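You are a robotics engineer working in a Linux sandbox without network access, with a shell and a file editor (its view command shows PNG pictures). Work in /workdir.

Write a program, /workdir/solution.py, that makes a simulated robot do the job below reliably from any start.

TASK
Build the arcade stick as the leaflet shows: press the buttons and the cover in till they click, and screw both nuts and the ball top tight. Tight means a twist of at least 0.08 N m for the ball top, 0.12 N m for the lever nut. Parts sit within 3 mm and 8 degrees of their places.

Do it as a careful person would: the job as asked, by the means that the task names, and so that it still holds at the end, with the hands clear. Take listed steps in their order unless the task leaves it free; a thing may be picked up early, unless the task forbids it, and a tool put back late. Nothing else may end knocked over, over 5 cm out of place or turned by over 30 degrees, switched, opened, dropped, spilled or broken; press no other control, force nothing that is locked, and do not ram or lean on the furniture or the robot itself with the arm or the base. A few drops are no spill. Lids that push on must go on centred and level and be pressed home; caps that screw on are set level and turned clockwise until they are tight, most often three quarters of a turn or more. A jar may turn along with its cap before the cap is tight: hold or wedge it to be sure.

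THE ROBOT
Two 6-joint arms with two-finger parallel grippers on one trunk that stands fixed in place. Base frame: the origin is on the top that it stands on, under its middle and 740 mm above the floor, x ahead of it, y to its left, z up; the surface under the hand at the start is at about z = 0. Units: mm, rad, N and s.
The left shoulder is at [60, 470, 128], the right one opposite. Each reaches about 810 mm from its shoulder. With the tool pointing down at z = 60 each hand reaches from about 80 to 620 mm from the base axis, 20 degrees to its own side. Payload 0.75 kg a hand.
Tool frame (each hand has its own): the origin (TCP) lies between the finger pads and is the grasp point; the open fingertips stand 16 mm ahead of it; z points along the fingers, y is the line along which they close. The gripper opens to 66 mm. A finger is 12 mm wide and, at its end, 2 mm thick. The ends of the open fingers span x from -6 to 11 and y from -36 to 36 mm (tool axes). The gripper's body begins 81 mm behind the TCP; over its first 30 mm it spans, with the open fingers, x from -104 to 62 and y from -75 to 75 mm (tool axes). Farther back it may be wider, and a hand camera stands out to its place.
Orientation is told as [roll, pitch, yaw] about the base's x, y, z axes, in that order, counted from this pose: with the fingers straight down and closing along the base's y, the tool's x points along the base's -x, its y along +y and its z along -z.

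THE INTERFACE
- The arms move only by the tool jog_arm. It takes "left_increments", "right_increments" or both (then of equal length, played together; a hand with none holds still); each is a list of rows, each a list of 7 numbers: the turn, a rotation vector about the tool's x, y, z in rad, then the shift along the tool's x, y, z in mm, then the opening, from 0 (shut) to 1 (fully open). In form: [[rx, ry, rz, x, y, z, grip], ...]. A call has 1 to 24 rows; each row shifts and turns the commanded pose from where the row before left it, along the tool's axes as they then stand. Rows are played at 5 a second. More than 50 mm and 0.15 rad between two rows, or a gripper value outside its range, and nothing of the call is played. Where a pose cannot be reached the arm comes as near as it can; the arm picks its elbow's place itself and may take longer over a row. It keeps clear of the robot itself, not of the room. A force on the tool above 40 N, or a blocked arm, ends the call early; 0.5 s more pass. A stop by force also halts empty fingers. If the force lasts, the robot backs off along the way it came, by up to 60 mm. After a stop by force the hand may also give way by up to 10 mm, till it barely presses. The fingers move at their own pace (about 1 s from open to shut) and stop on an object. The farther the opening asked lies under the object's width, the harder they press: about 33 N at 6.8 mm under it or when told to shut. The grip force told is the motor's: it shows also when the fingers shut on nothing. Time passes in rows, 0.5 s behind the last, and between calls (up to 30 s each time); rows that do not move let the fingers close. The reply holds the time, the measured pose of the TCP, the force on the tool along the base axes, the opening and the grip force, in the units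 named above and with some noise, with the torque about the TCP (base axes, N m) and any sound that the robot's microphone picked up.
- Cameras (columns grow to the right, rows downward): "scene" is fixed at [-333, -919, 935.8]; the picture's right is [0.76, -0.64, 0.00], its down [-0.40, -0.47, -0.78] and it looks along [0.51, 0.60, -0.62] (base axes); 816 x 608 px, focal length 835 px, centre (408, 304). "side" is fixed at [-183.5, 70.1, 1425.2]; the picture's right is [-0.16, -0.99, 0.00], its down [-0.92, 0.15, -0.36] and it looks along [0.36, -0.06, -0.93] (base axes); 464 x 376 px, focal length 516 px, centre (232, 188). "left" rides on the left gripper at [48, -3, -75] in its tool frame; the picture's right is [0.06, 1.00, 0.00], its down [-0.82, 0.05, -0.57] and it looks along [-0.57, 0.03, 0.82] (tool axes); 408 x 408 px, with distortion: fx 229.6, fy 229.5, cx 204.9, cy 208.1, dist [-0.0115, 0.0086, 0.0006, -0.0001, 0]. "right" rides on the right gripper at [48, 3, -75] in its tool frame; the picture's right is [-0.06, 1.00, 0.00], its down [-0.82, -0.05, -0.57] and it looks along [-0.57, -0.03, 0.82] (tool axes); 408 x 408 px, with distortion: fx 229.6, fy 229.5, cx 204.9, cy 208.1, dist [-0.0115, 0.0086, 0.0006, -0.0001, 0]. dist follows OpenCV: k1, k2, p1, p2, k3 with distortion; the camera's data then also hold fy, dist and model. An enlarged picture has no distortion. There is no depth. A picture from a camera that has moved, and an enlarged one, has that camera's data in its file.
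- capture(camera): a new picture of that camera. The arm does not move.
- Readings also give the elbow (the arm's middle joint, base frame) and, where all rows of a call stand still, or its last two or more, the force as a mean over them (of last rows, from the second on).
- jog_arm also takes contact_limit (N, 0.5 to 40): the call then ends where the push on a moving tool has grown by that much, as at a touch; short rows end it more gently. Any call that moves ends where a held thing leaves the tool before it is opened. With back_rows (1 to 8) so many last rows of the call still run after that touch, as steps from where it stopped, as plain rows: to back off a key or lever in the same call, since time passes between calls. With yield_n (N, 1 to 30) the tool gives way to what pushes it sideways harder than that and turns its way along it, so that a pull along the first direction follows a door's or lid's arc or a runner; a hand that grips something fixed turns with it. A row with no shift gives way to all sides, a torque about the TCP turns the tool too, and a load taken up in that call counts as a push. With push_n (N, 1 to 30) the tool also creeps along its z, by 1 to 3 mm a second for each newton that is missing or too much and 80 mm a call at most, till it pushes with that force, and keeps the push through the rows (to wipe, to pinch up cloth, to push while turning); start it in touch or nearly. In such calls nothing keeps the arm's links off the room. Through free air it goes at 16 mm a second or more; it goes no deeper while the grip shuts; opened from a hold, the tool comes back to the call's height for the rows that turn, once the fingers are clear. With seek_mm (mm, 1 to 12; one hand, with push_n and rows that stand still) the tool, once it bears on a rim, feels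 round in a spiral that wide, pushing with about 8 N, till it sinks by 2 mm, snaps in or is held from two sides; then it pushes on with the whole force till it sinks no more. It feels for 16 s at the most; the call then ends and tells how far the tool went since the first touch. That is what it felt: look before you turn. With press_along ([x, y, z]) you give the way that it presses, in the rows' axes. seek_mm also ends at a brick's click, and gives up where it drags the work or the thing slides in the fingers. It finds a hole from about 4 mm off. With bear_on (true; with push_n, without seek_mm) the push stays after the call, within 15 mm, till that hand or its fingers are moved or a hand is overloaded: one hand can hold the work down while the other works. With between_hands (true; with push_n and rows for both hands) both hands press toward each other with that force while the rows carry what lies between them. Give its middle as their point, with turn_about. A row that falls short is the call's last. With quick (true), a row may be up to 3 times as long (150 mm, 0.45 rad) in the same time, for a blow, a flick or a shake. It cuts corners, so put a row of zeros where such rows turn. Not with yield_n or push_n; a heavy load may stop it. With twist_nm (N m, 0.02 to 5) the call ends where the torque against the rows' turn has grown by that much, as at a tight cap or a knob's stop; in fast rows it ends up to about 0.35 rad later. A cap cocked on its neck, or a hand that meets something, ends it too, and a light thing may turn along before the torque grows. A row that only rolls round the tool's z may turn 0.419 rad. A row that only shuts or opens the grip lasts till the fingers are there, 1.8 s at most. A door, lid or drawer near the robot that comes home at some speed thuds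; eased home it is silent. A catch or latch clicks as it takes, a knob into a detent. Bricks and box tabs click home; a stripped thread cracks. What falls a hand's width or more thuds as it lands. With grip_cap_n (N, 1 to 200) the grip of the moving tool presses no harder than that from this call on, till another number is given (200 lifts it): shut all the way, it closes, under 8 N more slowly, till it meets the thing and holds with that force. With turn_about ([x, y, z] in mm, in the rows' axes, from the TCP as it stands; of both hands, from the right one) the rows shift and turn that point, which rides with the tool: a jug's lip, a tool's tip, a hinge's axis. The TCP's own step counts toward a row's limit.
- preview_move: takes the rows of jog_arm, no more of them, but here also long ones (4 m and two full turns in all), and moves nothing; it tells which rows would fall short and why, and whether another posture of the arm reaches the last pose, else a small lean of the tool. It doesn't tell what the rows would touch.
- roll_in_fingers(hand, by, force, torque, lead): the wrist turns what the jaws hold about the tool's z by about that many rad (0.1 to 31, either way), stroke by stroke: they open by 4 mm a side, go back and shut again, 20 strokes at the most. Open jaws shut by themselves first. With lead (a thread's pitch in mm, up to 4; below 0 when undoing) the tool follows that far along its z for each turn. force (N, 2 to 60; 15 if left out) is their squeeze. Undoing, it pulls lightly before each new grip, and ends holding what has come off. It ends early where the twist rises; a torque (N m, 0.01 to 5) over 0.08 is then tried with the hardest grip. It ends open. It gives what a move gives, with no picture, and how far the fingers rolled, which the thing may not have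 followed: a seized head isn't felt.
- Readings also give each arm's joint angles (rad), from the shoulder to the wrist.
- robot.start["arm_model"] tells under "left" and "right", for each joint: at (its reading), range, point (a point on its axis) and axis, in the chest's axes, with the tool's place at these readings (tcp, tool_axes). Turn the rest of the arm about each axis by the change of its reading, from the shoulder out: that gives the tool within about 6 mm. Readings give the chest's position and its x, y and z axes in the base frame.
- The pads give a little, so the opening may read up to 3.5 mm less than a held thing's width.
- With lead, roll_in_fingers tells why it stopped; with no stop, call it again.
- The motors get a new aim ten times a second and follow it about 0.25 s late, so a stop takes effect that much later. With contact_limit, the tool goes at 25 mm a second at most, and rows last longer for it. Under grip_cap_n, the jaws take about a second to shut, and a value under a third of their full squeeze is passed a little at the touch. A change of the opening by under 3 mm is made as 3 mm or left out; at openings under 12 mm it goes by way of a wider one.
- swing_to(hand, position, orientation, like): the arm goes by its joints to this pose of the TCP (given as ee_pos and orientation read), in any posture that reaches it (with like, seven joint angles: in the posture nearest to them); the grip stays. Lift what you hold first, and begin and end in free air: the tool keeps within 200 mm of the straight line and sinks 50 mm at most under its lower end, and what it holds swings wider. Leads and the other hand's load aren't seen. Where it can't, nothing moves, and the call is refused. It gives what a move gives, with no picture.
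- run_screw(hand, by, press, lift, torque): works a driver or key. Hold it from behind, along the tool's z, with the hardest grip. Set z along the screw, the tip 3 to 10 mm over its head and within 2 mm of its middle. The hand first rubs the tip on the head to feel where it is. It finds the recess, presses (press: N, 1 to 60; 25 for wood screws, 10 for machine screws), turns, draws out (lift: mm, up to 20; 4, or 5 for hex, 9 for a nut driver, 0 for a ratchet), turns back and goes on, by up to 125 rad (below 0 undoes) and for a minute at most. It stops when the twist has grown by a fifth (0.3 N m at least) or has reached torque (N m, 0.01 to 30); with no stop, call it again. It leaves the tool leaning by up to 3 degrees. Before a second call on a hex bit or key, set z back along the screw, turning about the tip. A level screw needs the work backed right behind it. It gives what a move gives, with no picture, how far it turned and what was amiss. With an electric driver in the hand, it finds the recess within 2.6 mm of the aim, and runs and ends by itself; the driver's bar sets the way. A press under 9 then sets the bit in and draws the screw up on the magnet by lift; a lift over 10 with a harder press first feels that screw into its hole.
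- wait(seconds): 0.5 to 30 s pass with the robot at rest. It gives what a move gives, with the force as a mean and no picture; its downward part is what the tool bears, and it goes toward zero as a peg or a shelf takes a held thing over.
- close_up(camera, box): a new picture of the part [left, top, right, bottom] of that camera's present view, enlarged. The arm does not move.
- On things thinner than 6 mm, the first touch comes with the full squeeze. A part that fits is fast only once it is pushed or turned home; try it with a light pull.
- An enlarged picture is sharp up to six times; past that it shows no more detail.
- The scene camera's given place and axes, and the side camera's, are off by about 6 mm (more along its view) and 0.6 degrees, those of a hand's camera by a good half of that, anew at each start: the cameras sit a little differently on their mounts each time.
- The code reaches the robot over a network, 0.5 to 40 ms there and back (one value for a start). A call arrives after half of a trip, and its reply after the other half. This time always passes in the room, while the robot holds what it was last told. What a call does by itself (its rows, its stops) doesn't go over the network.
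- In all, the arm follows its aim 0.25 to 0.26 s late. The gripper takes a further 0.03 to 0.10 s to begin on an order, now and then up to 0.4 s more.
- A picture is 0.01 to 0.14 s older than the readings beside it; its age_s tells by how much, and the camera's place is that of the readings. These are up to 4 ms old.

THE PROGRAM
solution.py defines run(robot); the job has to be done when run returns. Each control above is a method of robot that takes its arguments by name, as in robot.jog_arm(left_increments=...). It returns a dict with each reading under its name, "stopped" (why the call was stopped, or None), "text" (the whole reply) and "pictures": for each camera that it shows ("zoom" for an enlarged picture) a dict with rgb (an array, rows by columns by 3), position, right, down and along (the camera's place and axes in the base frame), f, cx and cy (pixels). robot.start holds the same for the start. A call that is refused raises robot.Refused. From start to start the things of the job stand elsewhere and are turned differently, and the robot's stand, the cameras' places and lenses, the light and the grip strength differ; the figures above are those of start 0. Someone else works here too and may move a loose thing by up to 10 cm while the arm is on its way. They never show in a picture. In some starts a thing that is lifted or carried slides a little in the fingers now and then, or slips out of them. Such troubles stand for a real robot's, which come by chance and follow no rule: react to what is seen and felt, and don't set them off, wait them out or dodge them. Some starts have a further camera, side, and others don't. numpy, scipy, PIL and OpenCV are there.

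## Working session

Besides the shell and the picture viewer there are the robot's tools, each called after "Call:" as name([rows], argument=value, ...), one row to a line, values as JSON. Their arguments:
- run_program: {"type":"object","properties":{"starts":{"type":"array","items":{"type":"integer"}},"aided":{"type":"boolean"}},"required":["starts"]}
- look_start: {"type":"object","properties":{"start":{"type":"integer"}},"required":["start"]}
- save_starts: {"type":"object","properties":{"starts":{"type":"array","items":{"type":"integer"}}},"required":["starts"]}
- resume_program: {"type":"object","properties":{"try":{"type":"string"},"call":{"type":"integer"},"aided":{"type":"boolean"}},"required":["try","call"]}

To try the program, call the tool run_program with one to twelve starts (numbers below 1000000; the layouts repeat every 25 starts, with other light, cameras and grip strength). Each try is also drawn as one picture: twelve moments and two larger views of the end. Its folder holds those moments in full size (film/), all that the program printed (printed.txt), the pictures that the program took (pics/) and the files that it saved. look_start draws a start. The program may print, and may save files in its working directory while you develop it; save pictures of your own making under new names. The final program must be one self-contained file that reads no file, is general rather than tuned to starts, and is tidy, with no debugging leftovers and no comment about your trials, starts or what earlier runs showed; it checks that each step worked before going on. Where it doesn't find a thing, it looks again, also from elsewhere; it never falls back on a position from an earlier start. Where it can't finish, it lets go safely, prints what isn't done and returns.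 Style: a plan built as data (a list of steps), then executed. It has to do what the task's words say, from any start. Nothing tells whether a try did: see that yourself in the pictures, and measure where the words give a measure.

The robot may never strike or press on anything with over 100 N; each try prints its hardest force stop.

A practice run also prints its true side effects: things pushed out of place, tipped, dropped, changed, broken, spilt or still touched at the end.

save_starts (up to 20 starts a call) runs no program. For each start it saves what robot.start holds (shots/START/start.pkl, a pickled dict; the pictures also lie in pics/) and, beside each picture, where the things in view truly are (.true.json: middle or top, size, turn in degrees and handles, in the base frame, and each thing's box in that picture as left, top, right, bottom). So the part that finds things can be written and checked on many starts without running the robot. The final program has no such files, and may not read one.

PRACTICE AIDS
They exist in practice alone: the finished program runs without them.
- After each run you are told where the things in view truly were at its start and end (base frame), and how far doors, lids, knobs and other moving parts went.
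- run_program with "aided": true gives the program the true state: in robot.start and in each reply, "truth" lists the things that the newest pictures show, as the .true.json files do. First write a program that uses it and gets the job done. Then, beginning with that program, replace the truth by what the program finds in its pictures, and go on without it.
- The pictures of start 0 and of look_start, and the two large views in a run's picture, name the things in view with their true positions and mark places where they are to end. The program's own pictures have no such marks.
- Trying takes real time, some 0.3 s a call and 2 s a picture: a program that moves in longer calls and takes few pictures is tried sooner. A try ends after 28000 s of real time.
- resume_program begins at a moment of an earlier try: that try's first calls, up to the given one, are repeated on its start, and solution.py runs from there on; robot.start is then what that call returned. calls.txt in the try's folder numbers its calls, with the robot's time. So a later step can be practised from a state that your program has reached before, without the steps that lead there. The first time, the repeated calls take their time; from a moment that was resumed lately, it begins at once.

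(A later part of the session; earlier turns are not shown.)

View /workdir/v/a.png

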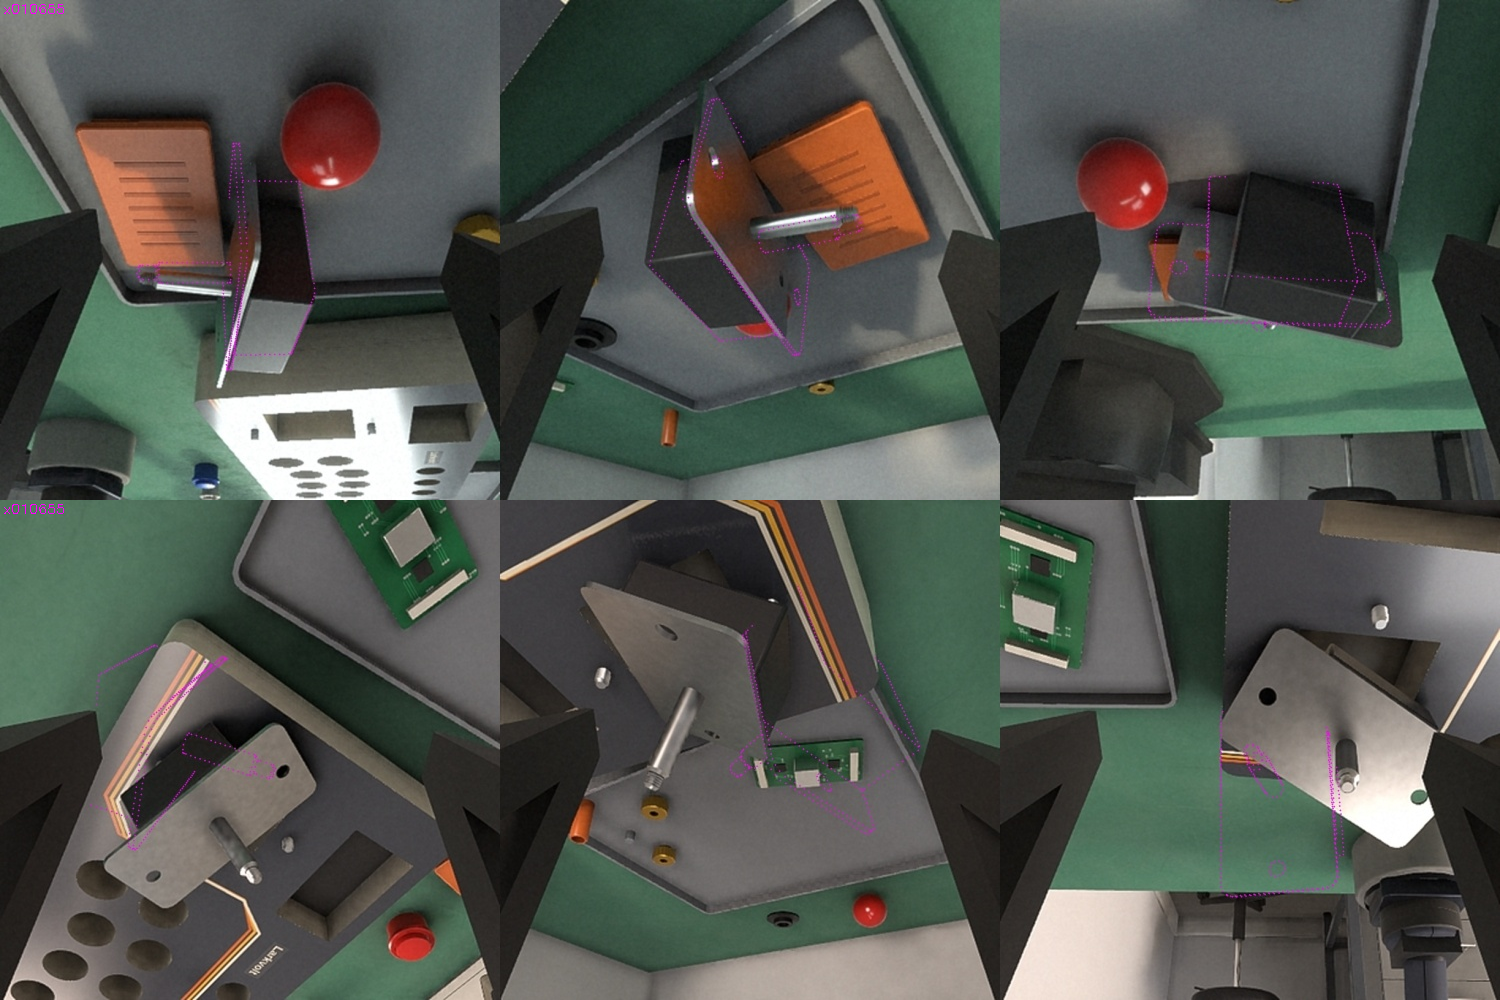

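```bash
cd /workdir; wc -l src/*.py; ls runs | tail -20
```

```text
   222 src/a_geometry.py
   225 src/b_vision.py
   450 src/c_parts.py
   486 src/d_hand.py
   231 src/e_room.py
   149 src/f_bench.py
   445 src/g_skills.py
   253 src/h_fit.py
    98 src/i_job.py
  2559 total
041_start116
041_start117
041_start118
041_start119
041_start120
041_start121
041_start126
041_start135
042_start122
042_start123
042_start124
042_start125
042_start127
042_start128
042_start129
042_start130
042_start131
042_start132
042_start151
042_start160
```

```bash
cd /workdir; cat src/c_parts.py
```

```text
# ---------------------------------------------------------------- the parts

TIP, PAD_MIDDLE = 16.0, 3.4     # where the fingers end along the tool's z, and their pads' middle along its x
LENGTHWISE, CROSSWISE = (0, np.pi), (np.pi / 2, -np.pi / 2)


@dataclass
class Grip:
    """A place where the fingers take a part."""
    width: float
    height: float
    depth: float            # how far the fingertips reach past it
    yaws: tuple = tuple(np.arange(0, 360, 15) * DEG)
    x: float = 0.0

    @property
    def pads(self):
        """The place in the tool's frame."""
        return np.array([PAD_MIDDLE, 0, TIP - self.depth])

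    def tool(self, yaw, pitch=0.0, sway=0.0, side=0.0):
        """The tool's pose on the part; it comes from a side, which is 0 for the top, and leans from there."""
        rise = max(0.0, self.depth * (np.cos(pitch) - 1) + 5 * abs(np.sin(pitch)))
        frame = level(self.x, 0, self.height, yaw) @ twist((0, 0, 0, 0, -side, 0))
        return swung(frame @ tool_pose(UP * rise, 0, pitch) @ shift(*-self.pads), (sway, 0, 0), self.pads)

    def squared(self, in_hand):
        """How a part sits in the tool's frame once the jaws have turned it square to themselves."""
        middle = np.array([self.x, 0, self.height])
        across = max(((-np.sin(yaw), np.cos(yaw), 0) for yaw in self.yaws), key=in_hand[1, :3].dot)
        return shift(0, -carry(in_hand, middle)[1], 0) @ swung(in_hand, turn_between(across, in_hand[1, :3]), middle)


@dataclass(eq=False)
class Form:
    """The shape of a part that stands on z = 0, and how the fingers take it."""
    solids: list
    marks: list             # flat outlines on the solids, such as the mouths of holes
    outline: list           # flat outlines at one height, by which the part is searched for
    face: list              # points that show its colour
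    grip: Grip
    rescue: Grip            # for a part that has fallen over
    symmetry: float = 0.0   # the turn after which it looks the same; 0 where it is round

    @cached_property
    def radius(self):
        return length(self.outline[0].rim(0, 2)[:, :2]).max()

    @property
    def height(self):
        return max(solid.high for solid in self.solids)

    @property
    def large(self):
        """Whether a picture tells its distance and its tilt well."""
        return self.radius > 30

    @property
    def cell(self):
        """The step in which it is searched for."""
        return float(np.clip(self.radius / 12, 1.0, 2.5))

    @cached_property
    def skin(self):
        eyes = [(300, 0, 0), (0, 300, 0), (0, 0, 300)]
        return np.vstack([solid.edges(np.array(eye, float), 8)[:, :3] for solid in self.solids for eye in eyes])

    @cached_property
    def middle(self):
        return (self.skin.min(0) + self.skin.max(0)) / 2

    @property
    def extent(self):
        return length(self.skin - self.middle).max()

    def edges(self, eye, step):
        return visible_edges(self, tuple(5 * np.round(eye / 5)), round(step, 1))


@lru_cache(256)
def visible_edges(form, eye, step):
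    marks = [mark for mark in form.marks if abs(eye[2] - mark.high) > 0.25 * length(eye)]
    rows = np.vstack([shape.edges(np.array(eye), step) for shape in form.solids + marks])
    return rows[~hidden(form.solids, np.array(eye), rows[:, :3])]


@dataclass(eq=False)
class Kind:
    name: str
    form: Form
    count: int
    tones: tuple                        # in ordinary light
    hue: tuple = (-180, 180)
    saturation: tuple = (0.0, 1.0)
    brightness: tuple = (0.0, 99.0)     # compared with the ground round it

    def has_colour(self, colour, ground):
        hue, saturation, _ = cv2.cvtColor(np.float32([[colour]]) / 255, cv2.COLOR_RGB2HSV)[0, 0]
        values = (wrap(hue, 360), saturation, colour.sum() / (ground.sum() + 1))
        return all(low <= value <= high for value, (low, high) in zip(values, (self.hue, self.saturation, self.brightness)))


@dataclass(eq=False)
class Thing:
    kind: Kind
    pose: np.ndarray
    score: float = 1.0
    sharpness: float = 0.0  # pixels per mm in the picture that showed it
    standing: bool = True   # upright on the mat or on a tray
    sure: bool = True       # of which way up it is
    examined: bool = False  # from close by and from several sides
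    grip: Grip = None       # by which a hand holds it

    @property
    def merit(self):
        return (self.score - 0.6) * min(self.sharpness, 2.0) ** 2

    @property
    def place(self):
        return self.pose[:3, 3]

    @property
    def middle(self):
        return carry(self.pose, self.kind.form.middle)

    @property
    def from_top(self):
        """Whether a held part is held as it has to be for its seat."""
        return self.pose[2, 2] < -np.cos(45 * DEG) and (self.grip is self.kind.form.grip or self.kind is BALL)

    @property
    def pads(self):
        """The frame of the fingers' pads on a held part."""
        return inverse(self.pose) @ shift(*self.grip.pads)

    def play(self, pitch):
        """The ways in which a held part may move: it slides between the pads, and turns about the line through them."""
        axes, place = self.pads[:3, :3], self.pads[:3, 3]
        turns = axes * (pitch / 3, pitch, 0.1 * DEG)
        spin = np.eye(6)[5] * 3 * DEG * bool(self.kind.form.symmetry)
        return np.c_[np.block([[axes * (4, 0.05, 4), np.cross(place, turns.T).T], [0 * axes, turns]]), spin]

    def shades(self, place):
        """Whether a place lies under or over the part."""
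        column = np.c_[np.tile(place[:2], (45, 1)), np.arange(0, 90, 2)]
        return distance_to(self.kind.form.solids, carry(inverse(self.pose), column)).min() < 4


def ring(diameter, z, x=0.0, y=0.0):
    return cylinder(diameter, z, z, x, y)


def spots(diameter, z):
    return ring(diameter, z).rim(z, diameter / 4)[:, :3]


def button(body):
    return Form([cylinder(body, 1.8, 17), cylinder(body + 4, 17, 21, bevel=1.1), cylinder(body - 4.6, 20, 25.3, bevel=0.75)],
                [ring(body - 3.7, 21)], [ring(body + 4, 19)], np.r_[spots(0.6 * body, 25), spots(body - 0.5, 21)],
                Grip(body + 4, 18.5, 5.5), Grip(body + 4, 18, 4.5))


LARGE, SMALL = button(29.7), button(23.7)
NUT = Kind("nut",
           Form([cylinder(15, 0, 3), cylinder(19.95, 3, 12, bevel=0.78)], [ring(6.5, 12), ring(6.5, 0)],
                [ring(19.4, 11.5), ring(6.5, 11.5)], spots(13, 12), Grip(20, 8, 3.5), Grip(20, 6, 3)),
           2, (4.6, 2.0, 0.5), (22, 65), (0.3, 1))
SLEEVE = Kind("sleeve",
              Form([cylinder(13.2, 0, 32, bevel=0.63)], [ring(9.6, 32), ring(9.6, 0)], [ring(11.5, 32)],
                   np.r_[spots(11.4, 32), spots(11.4, 28), spots(11.4, 24)], Grip(13, 24, 7), Grip(13, 6, 4)),
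              1, (4.7, 2.1, 0), (5, 35), (0.3, 1))
DISC = Kind("dust disc",
            Form([cylinder(37.8, 0, 2.4), cylinder(22, 3.5, 9)], [ring(14, 9), ring(14, 0)], [ring(37.8, 2)],
                 np.r_[spots(30, 2.4), spots(18, 9)], Grip(22, 6.5, 2.5), Grip(37.8, 1.2, 4)),
            1, (4.2, 0, 0), saturation=(0, 0.45), brightness=(0, 0.95))
BALL = Kind("ball top", Form([Sphere(17.4, 16.6)], [], [ring(35.5, 16.6)], spots(18, 31), Grip(35, 16.6, 8), Grip(35, 16.6, 8)),
            1, (4.6, 2.2, -0.9), (-15, 14), (0.45, 1))
BOARD = Kind("encoder board",
             Form([Prism(73.9, 41.9, 1.1, 2.7, 2.3), Prism(16.1, 18, 2.7, 14.3, 0.5), Prism(5.1, 30, 2.7, 7.9, 0.1, 31),
                   Prism(5.1, 30, 2.7, 7.9, 0.1, -31)], [],
                  [Prism(74, 42, 5, 5, 2), Prism(5, 30, 5, 5, 0.1, 31), Prism(5, 30, 5, 5, 0.1, -31)],
                  [(x, y, 2.7) for x in (-20, -10, 10, 20) for y in (-16, 16)],
                  Grip(16, 10, 4.5, CROSSWISE), Grip(42, 1.9, 5, LENGTHWISE), np.pi),
             1, (4.5, -0.6, 0.9), (75, 180), (0.1, 1))
COVER = Kind("cover",
             Form([Prism(81.5, 49.5, 7, 11, 3.2, bevel=1.05), Prism(74.6, 42, 0, 7, 1)],
                  [Prism(2.2, 27.9, 11.3, 11.3, 0.01, 7.95 * k) for k in range(-3, 4)], [Prism(81.5, 49.5, 10, 10, 3)],
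                  spots(36, 11), Grip(50, 8.5, 4, LENGTHWISE), Grip(42, 3, 3, LENGTHWISE, 18), np.pi),
             1, (4.9, 1.8, -0.1), (5, 38), (0.2, 1))
LEVER = Kind("lever unit",
             Form([Prism(54.5, 101.9, 27.3, 29.3, 6), Prism(55.8, 55.8, 0, 27.3, 1), cylinder(9, 29.3, 61.2, bevel=1.4),
                   cylinder(6.1, 61.2, 69.3, bevel=1)], [ring(7.2, z, 0, y) for z in (27.3, 29.3) for y in (40, -40)],
                  [Prism(54.5, 102, 29, 29, 6), ring(7.2, 29, 0, 40), ring(7.2, 29, 0, -40)],
                  spots(44, 29.3), Grip(9, 50, 9), Grip(55.8, 14, 6, LENGTHWISE + CROSSWISE), np.pi),
             1, (5.0, 0, 0), saturation=(0, 0.35))
WHITE = Kind("white button", SMALL, 3, (5.6, 0, 0), saturation=(0, 0.3), brightness=(1.1, 99))
RED = Kind("red button", LARGE, 2, (4.6, 2.2, -1.0), (-20, 18), (0.3, 1))
YELLOW = Kind("yellow button", LARGE, 2, (5.2, 2.1, 0.8), (30, 72), (0.2, 1))
GREEN = Kind("green button", LARGE, 2, (4.8, -0.6, 1.4), (85, 168), (0.25, 1))
BLUE = Kind("blue button", LARGE, 2, (4.9, -2.2, 0), (-170, -110), (0.25, 1))
KINDS = [BOARD, COVER, WHITE, RED, YELLOW, GREEN, BLUE, LEVER, NUT, SLEEVE, DISC, BALL]


def in_frame(frame, bodies):
    """Bodies, which are pairs of a pose and solids, as seen from a frame."""
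    return [(inverse(frame) @ place, solids) for place, solids in bodies]


def showing_edges(view, form, seen, covers):
    """The edges of a part that the picture can show; covers are in the camera's frame."""
    into = inverse(seen)
    rows = form.edges(into[:3, 3], max(0.7, 1.5 * seen[2, 3] / view.focal[0], form.radius / 25))
    rows = rows[view.tells(carry(seen, rows[:, :3]))]
    return with_contrast(unhidden(rows, into[:3, 3], in_frame(seen, covers)))


def fit_form(view, form, prior, sigma, reach, covers=(), start=None):
    """Fits a part, searching this many mm round where it is expected."""
    scale = view.focal[0] / prior[2, 3]
    finest = max(1.2, 0.55 * scale)
    return fit_edges(view, lambda seen: showing_edges(view, form, seen, covers), prior, sigma,
                     np.geomspace(max(reach * scale, finest), finest, 6), start)


def search_form(view, form, prior, sigma, spans, covers=()):
    """Fits a part from each shift that lays its rims on edges: they are easily taken for one another.

    spans are the greatest shifts along the picture's two axes, in mm; a large part is also tried nearer and farther.
    """
    rows, sight = showing_edges(view, form, prior, covers), carry(prior, form.middle)
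    shifts = np.dstack(np.meshgrid(*[np.linspace(-span, span, int(span / 0.15) + 1) for span in spans]))
    step, found = 0.6 / form.radius, []
    count = int(6 / (step * length(sight))) * form.large
    for start in (shift(*k * step * sight) @ prior for k in range(-count, count + 1)):
        pixels, normals = edge_pixels(view, rows, start)
        moved = (pixels + shifts[:, :, None] * view.focal / start[2, 3]).reshape(shifts.size // 2, -1, 2)
        change = length(view.sample(view.tones, moved + normals / 2) - view.sample(view.tones, moved - normals / 2))
        score = np.float32(change / (change + 0.05)).sum(1).reshape(shifts.shape[:2])
        peaks = score == cv2.dilate(score, np.ones((3, 3)))
        found += [(value, shift(x, y, 0) @ start) for value, (x, y) in zip(score[peaks], shifts[peaks])]
    starts = [prior] + [start for _, start in sorted(found, key=lambda entry: -entry[0])[:4]]
    fits = [fit_form(view, form, prior, sigma, 0.9, covers, start) for start in starts]
    return max(fits, key=lambda fit: fit.share - 0.015 * length((fit.seen - prior)[:3, 3]))


def weigh(form, seen, prior, doubt, axes=None):
    """Weighs a fitted pose, whose distance rests on the part's size alone, against an expected one.

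    doubt is the spread of the expected pose along the axes of a frame, or else along its own.
    """
    axes = (prior if axes is None else axes)[:3, :3]
    middle, expected = (carry(matrix, UP * form.outline[0].high) for matrix in (seen, prior))
    noise = 0.1 ** 2 * np.eye(3) + np.outer(middle, middle) * (0.003 + 0.1 / form.radius) ** 2
    doubt = axes @ np.diag(np.square(doubt)) @ axes.T
    return shift(*noise @ np.linalg.solve(doubt + noise, expected - middle)) @ seen


def direction_field(view, seen, xs, ys):
    """The direction of the picture's edges on a plane, as the cosine and sine of twice their angle."""
    pixels, known = flatten(view, seen, xs, ys)
    cell = (xs[1] - xs[0]) * view.focal[0] / abs(inverse(seen)[2, 3])
    tones = view.sample(cv2.GaussianBlur(view.tones, (0, 0), max(0.3, 0.4 * cell)), pixels)
    dx, dy = (cv2.Sobel(tones, cv2.CV_32F, k, 1 - k, scale=1 / 8) for k in (1, 0))
    weight = known / ((dx * dx + dy * dy).sum(2) + (0.03 * min(cell, 1.0)) ** 2)
    return (dx * dx - dy * dy).sum(2) * weight, 2 * (dx * dy).sum(2) * weight


def correlate(fields, cells, tangents):
    """How well edges, given in cells round a middle, run along a direction field wherever that middle is put."""
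    half = int(np.abs(cells).max()) + 2
    i, j = np.round(cells + half).astype(int).T
    score = 0
    for image, wave in zip(fields, (np.cos, np.sin)):
        kernel = np.zeros((2 * half + 1, 2 * half + 1), np.float32)
        np.add.at(kernel, (j, i), -wave(2 * np.arctan2(tangents[:, 1], tangents[:, 0])) / len(cells))
        score = score + cv2.filter2D(image, -1, kernel, borderType=cv2.BORDER_CONSTANT)
    return score


def match_outline(view, form, area):
    """Poses on the bench, within an area (least and greatest x and y), where a form's outline shows."""
    xs, ys = np.arange(area[0], area[2], form.cell), np.arange(area[1], area[3], form.cell)
    fields = direction_field(view, inverse(view.pose) @ shift(0, 0, form.outline[0].high + 2), xs, ys)
    rows = np.vstack([shape.rim(0, 0.5) for shape in form.outline])
    yaws = np.arange(0, form.symmetry, 5 * DEG) if form.symmetry else [0.0]
    scores = [correlate(fields, *(rows[:, k:k + 3] @ turn(UP * yaw)[:2].T / form.cell for k in (0, 3))) for yaw in yaws]
    best, span = np.max(scores, axis=0), int(form.radius / form.cell) + 2
    peaks = np.argwhere((best > 0.45) & (best == cv2.dilate(best, np.ones((span, span)))))
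    return [level(xs[i], ys[j], 0, yaws[np.argmax([score[j, i] for score in scores])]) for j, i in peaks]


def colours_of(view, form, seen):
    """The colour of a part's face and that of the ground round it."""
    around = form.outline[0].rim(0, 4)
    around = around[:, :3] + 8 * np.cross(around[:, 3:], UP) + UP * form.outline[0].high
    return [np.median(view.sample(view.rgb, view.pixels(carry(seen, points))), axis=0) for points in (form.face, around)]


def edge_score(view, rows, seen):
    """How well the picture's edges run along a model's, from -1 to 1."""
    rows = rows[view.tells(carry(seen, rows[:, :3]))]
    if len(rows) < 6:
        return 0.0
    pixels, normals = edge_pixels(view, rows, seen)
    across, with_ = (((view.sample(view.tones, pixels + way / 2) - view.sample(view.tones, pixels - way / 2)) ** 2).sum(1)
                     for way in (normals, normals[:, ::-1] * (-1, 1)))
    return float(np.mean((across - with_) / (across + with_ + 0.03 ** 2)))


def likeness(view, form, seen, in_view):
    """How much the picture shows a form at a pose; 0 where too little of it is in view."""
    eye = inverse(seen)[:3, 3]
    rows = form.edges(eye, 1.5)
    if view.shows(carry(seen, rows[:, :3])).mean() < in_view:
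        return 0.0
    return edge_score(view, rows, seen)


def judge(view, kind, seen, in_view):
    """How sure it is that a part of this kind shows at a pose."""
    if not kind.has_colour(*colours_of(view, kind.form, seen)):
        return 0.0
    score = likeness(view, kind.form, seen, in_view)
    # A red button has nearly the outline of the ball: it wins where the rim of its plunger shows.
    if kind is RED:
        return min(score, 0.2 + edge_score(view, LARGE.solids[-1].rim(LARGE.height, 1.5), seen))
    return min(score, 0.73) if kind is BALL else score


def detect(view, kinds, area, in_view=0.9):
    """The parts of these kinds that stand in an area of the bench."""
    found, into = [], inverse(view.pose)
    xs, ys = np.arange(area[0], area[2] + 9, 10), np.arange(area[1], area[3] + 9, 10)
    rows, columns = np.nonzero(flatten(view, into @ shift(0, 0, 15), xs, ys)[1])
    if len(rows) < 9:
        return found
    area = xs[columns.min()] - 10, ys[rows.min()] - 10, xs[columns.max()] + 10, ys[rows.max()] + 10
    for form in dict.fromkeys(kind.form for kind in kinds):
        alike = [kind for kind in kinds if kind.form is form]
        for rough in match_outline(view, form, area):
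            seen = into @ rough @ shift(0, 0, 2)
            if any(kind.has_colour(*colours_of(view, form, seen)) for kind in alike):
                spin = 3 * DEG if form.symmetry else 1e-4
                seen = fit_form(view, form, seen, (4, 4, 1.5, 0.3 * DEG, 0.3 * DEG, spin), 2.5).seen
                found += [Thing(kind, view.pose @ seen, judge(view, kind, seen, in_view), view.focal[0] / seen[2, 3])
                          for kind in alike]
    return [thing for thing in found if thing.score > 0.62]


# ---------------------------------------------------------------- parts that have fallen

def resemblance(tones, wanted):
    """How near colours are to that of a part, from 0 to 1; strong colours may fade or be shaded."""
    vivid = length(wanted[1:])
    return np.exp(-length((tones - wanted) / (0.45 + 0.15 * vivid, 0.45 + 0.25 * vivid, 0.25 + 0.25 * vivid)) ** 2)


def colour_patches(view, wanted, size):
    """The middles of patches of a colour and a size, in pixels; the plainest first."""
    alike = np.float32(resemblance(view.tones, wanted))
    alike *= 1 - cv2.dilate(1 - view.free, np.ones((5, 5)))
    patch = cv2.GaussianBlur(alike, (0, 0), size / 2) - cv2.GaussianBlur(alike, (0, 0), 1.5 * size)
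    peaks = np.argwhere((patch > 0.08) & (patch == cv2.dilate(patch, np.ones((int(2 * size),) * 2))))
    return peaks[np.argsort(-patch[tuple(peaks.T)]), ::-1]


def edge_spots(view, step):
    """Pixels of a coarse grid that lie on sharp edges."""
    slopes = np.dstack([cv2.Sobel(view.tones, cv2.CV_32F, k, 1 - k, scale=1 / 8) for k in (1, 0)])
    sharp = cv2.dilate(np.uint8(length(slopes) > 0.085), np.ones((step, step))) * cv2.erode(view.free, np.ones((15, 15)))
    return step * np.argwhere(sharp[::step, ::step])[:, ::-1]


def attitudes(form):
    """Ways in which a part may lie, as poses with its middle at the origin."""
    axes = np.eye(3)[[1, 0]] if form.symmetry else np.eye(3)[[1]]
    tilted = [] if form is BALL.form else list(product(axes, (25, 50, 80, 100, 130, 155), range(0, 360, 15)))
    flat = list(product(axes[:1], (0, 180) if tilted else (0,), range(0, 180, 10) if form.symmetry else (0,)))
    return [level(0, 0, 0, yaw * DEG) @ pose(turn(axis * tilt * DEG), (0, 0, 0)) @ shift(*-form.middle)
            for axis, tilt, yaw in flat + tilted]


def match_attitudes(view, form, poses, place):
    """For each way to lie near a place: how well the picture shows it, and the ray on which its middle is then."""
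    into = inverse(view.pose) @ shift(*place)
    span = 14 + 0.3 * form.radius
    count = int((span + 1.2 * form.extent) / form.cell)
    cells = form.cell * np.arange(-count, count + 1)
    fields = direction_field(view, shift(*into[:3, 3]), cells, cells)
    near = np.hypot(*np.meshgrid(cells, cells)) < span
    found = []
    for seen in (into @ lying for lying in poses):
        rows = form.edges(inverse(seen)[:3, 3], form.cell)
        pixels, normals = edge_pixels(view, rows, seen)
        flat = (pixels - view.pixels(into[:3, 3])) * into[2, 3] / view.focal / form.cell
        _, score, _, (i, j) = cv2.minMaxLoc(correlate(fields, flat, normals[:, ::-1] * (-1, 1)) * near)
        found.append((score, view.pose[:3, :3] @ unit(into[:3, 3] + (cells[i], cells[j], 0))))
    return found


def meeting(views, rays):
    """The point nearest to a ray of each camera."""
    across = [np.eye(3) - np.outer(ray, ray) for ray in rays]
    return np.linalg.solve(sum(across), sum(matrix @ view.pose[:3, 3] for matrix, view in zip(across, views)))


def fit_together(views, form, rough, bodies):
    """Fits a part in several pictures at once; gives how much of its edges they bear out, their share, and its pose."""
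    lean = 1e-4 if form is BALL.form else 12 * DEG
    sigma = 4, 4, 4, lean, lean, lean if form.symmetry else 1e-4
    for reach in (1.5 * form.cell + 1, 1.5, 0.8):
        fits = [fit_form(view, form, inverse(view.pose) @ rough, sigma, reach, in_frame(view.pose, bodies)) for view in views]
        scales = [fit.certainty(0.4, 0.4 * DEG, 2.0) for fit in fits]
        changes = [scale @ twist_of(inverse(rough) @ view.pose @ fit.seen) for scale, view, fit in zip(scales, views, fits)]
        rough = rough @ twist(np.linalg.lstsq(np.vstack(scales), np.concatenate(changes), rcond=None)[0])
    fits = [fit_form(view, form, inverse(view.pose) @ rough, (0.3, 0.3, 0.3, 1e-3, 1e-3, 1e-3), 0.5, in_frame(view.pose, bodies))
            for view in views]
    scores = [edge_score(view, showing_edges(view, form, fit.seen, in_frame(view.pose, bodies)), fit.seen) for view, fit in zip(views, fits)]
    sizes = [fit.tried for fit in fits]
    return np.dot(np.subtract(scores, 0.35), sizes), np.dot(scores, sizes) / (sum(sizes) + 20), rough


def locate(views, form, place, bodies):
    """The best fit of a part that lies anyhow near a place."""
    poses = attitudes(form)
    matches = list(zip(*[match_attitudes(view, form, poses, place) for view in views]))
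    ranks = np.argsort([-sum(score for score, _ in match) for match in matches])
    chosen = [k for way in (-1, 0, 1) for k in [k for k in ranks if round(0.8 * poses[k][2, 2]) == way][:3]]
    fits = [fit_together(views, form, shift(*meeting(views, [ray for _, ray in matches[k]])) @ poses[k], bodies) for k in chosen]
    note("  located", [(int(a), round(b, 2), int(tilt_of(c) / DEG)) for a, b, c in fits])
    return max(fits, key=lambda fit: fit[0])


def find_hole(view, seen):
    """The direction in which the ball's hole lies, in the ball's frame; None where the picture shows no dark spot on it."""
    ball = BALL.form.solids[0]
    x, y = np.mgrid[-0.9:0.9:0.02, -0.9:0.9:0.02].reshape(2, -1)
    frame = turn(turn_between(UP, inverse(seen)[:3, 3] - UP * ball.z))
    ways = np.c_[x, y, np.sqrt(np.abs(1 - x * x - y * y))][x * x + y * y < 0.85] @ frame.T
    across = unit(np.cross(ways, frame[:, 0]))[:, None]
    angles = np.arange(0, 360, 30)[:, None] * DEG
    circle = np.cos(angles) * across + np.sin(angles) * np.cross(ways[:, None], across)
    inner, outer = (view.sample(view.smooth[..., 0], view.pixels(carry(seen, UP * ball.z + ball.radius * unit(
        ball.radius * ways[:, None] + radius * circle)))) for radius in (1.8, 4.6))
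    darkness = np.maximum(0.75 - inner.max(1) / outer.min(1), 0)
    darkness *= ways @ ways[darkness.argmax()] > 0.98
    note("  hole", darkness.max(), (darkness > 0).sum())
    return unit(darkness @ ways) if darkness.max() > 0.05 else None
```

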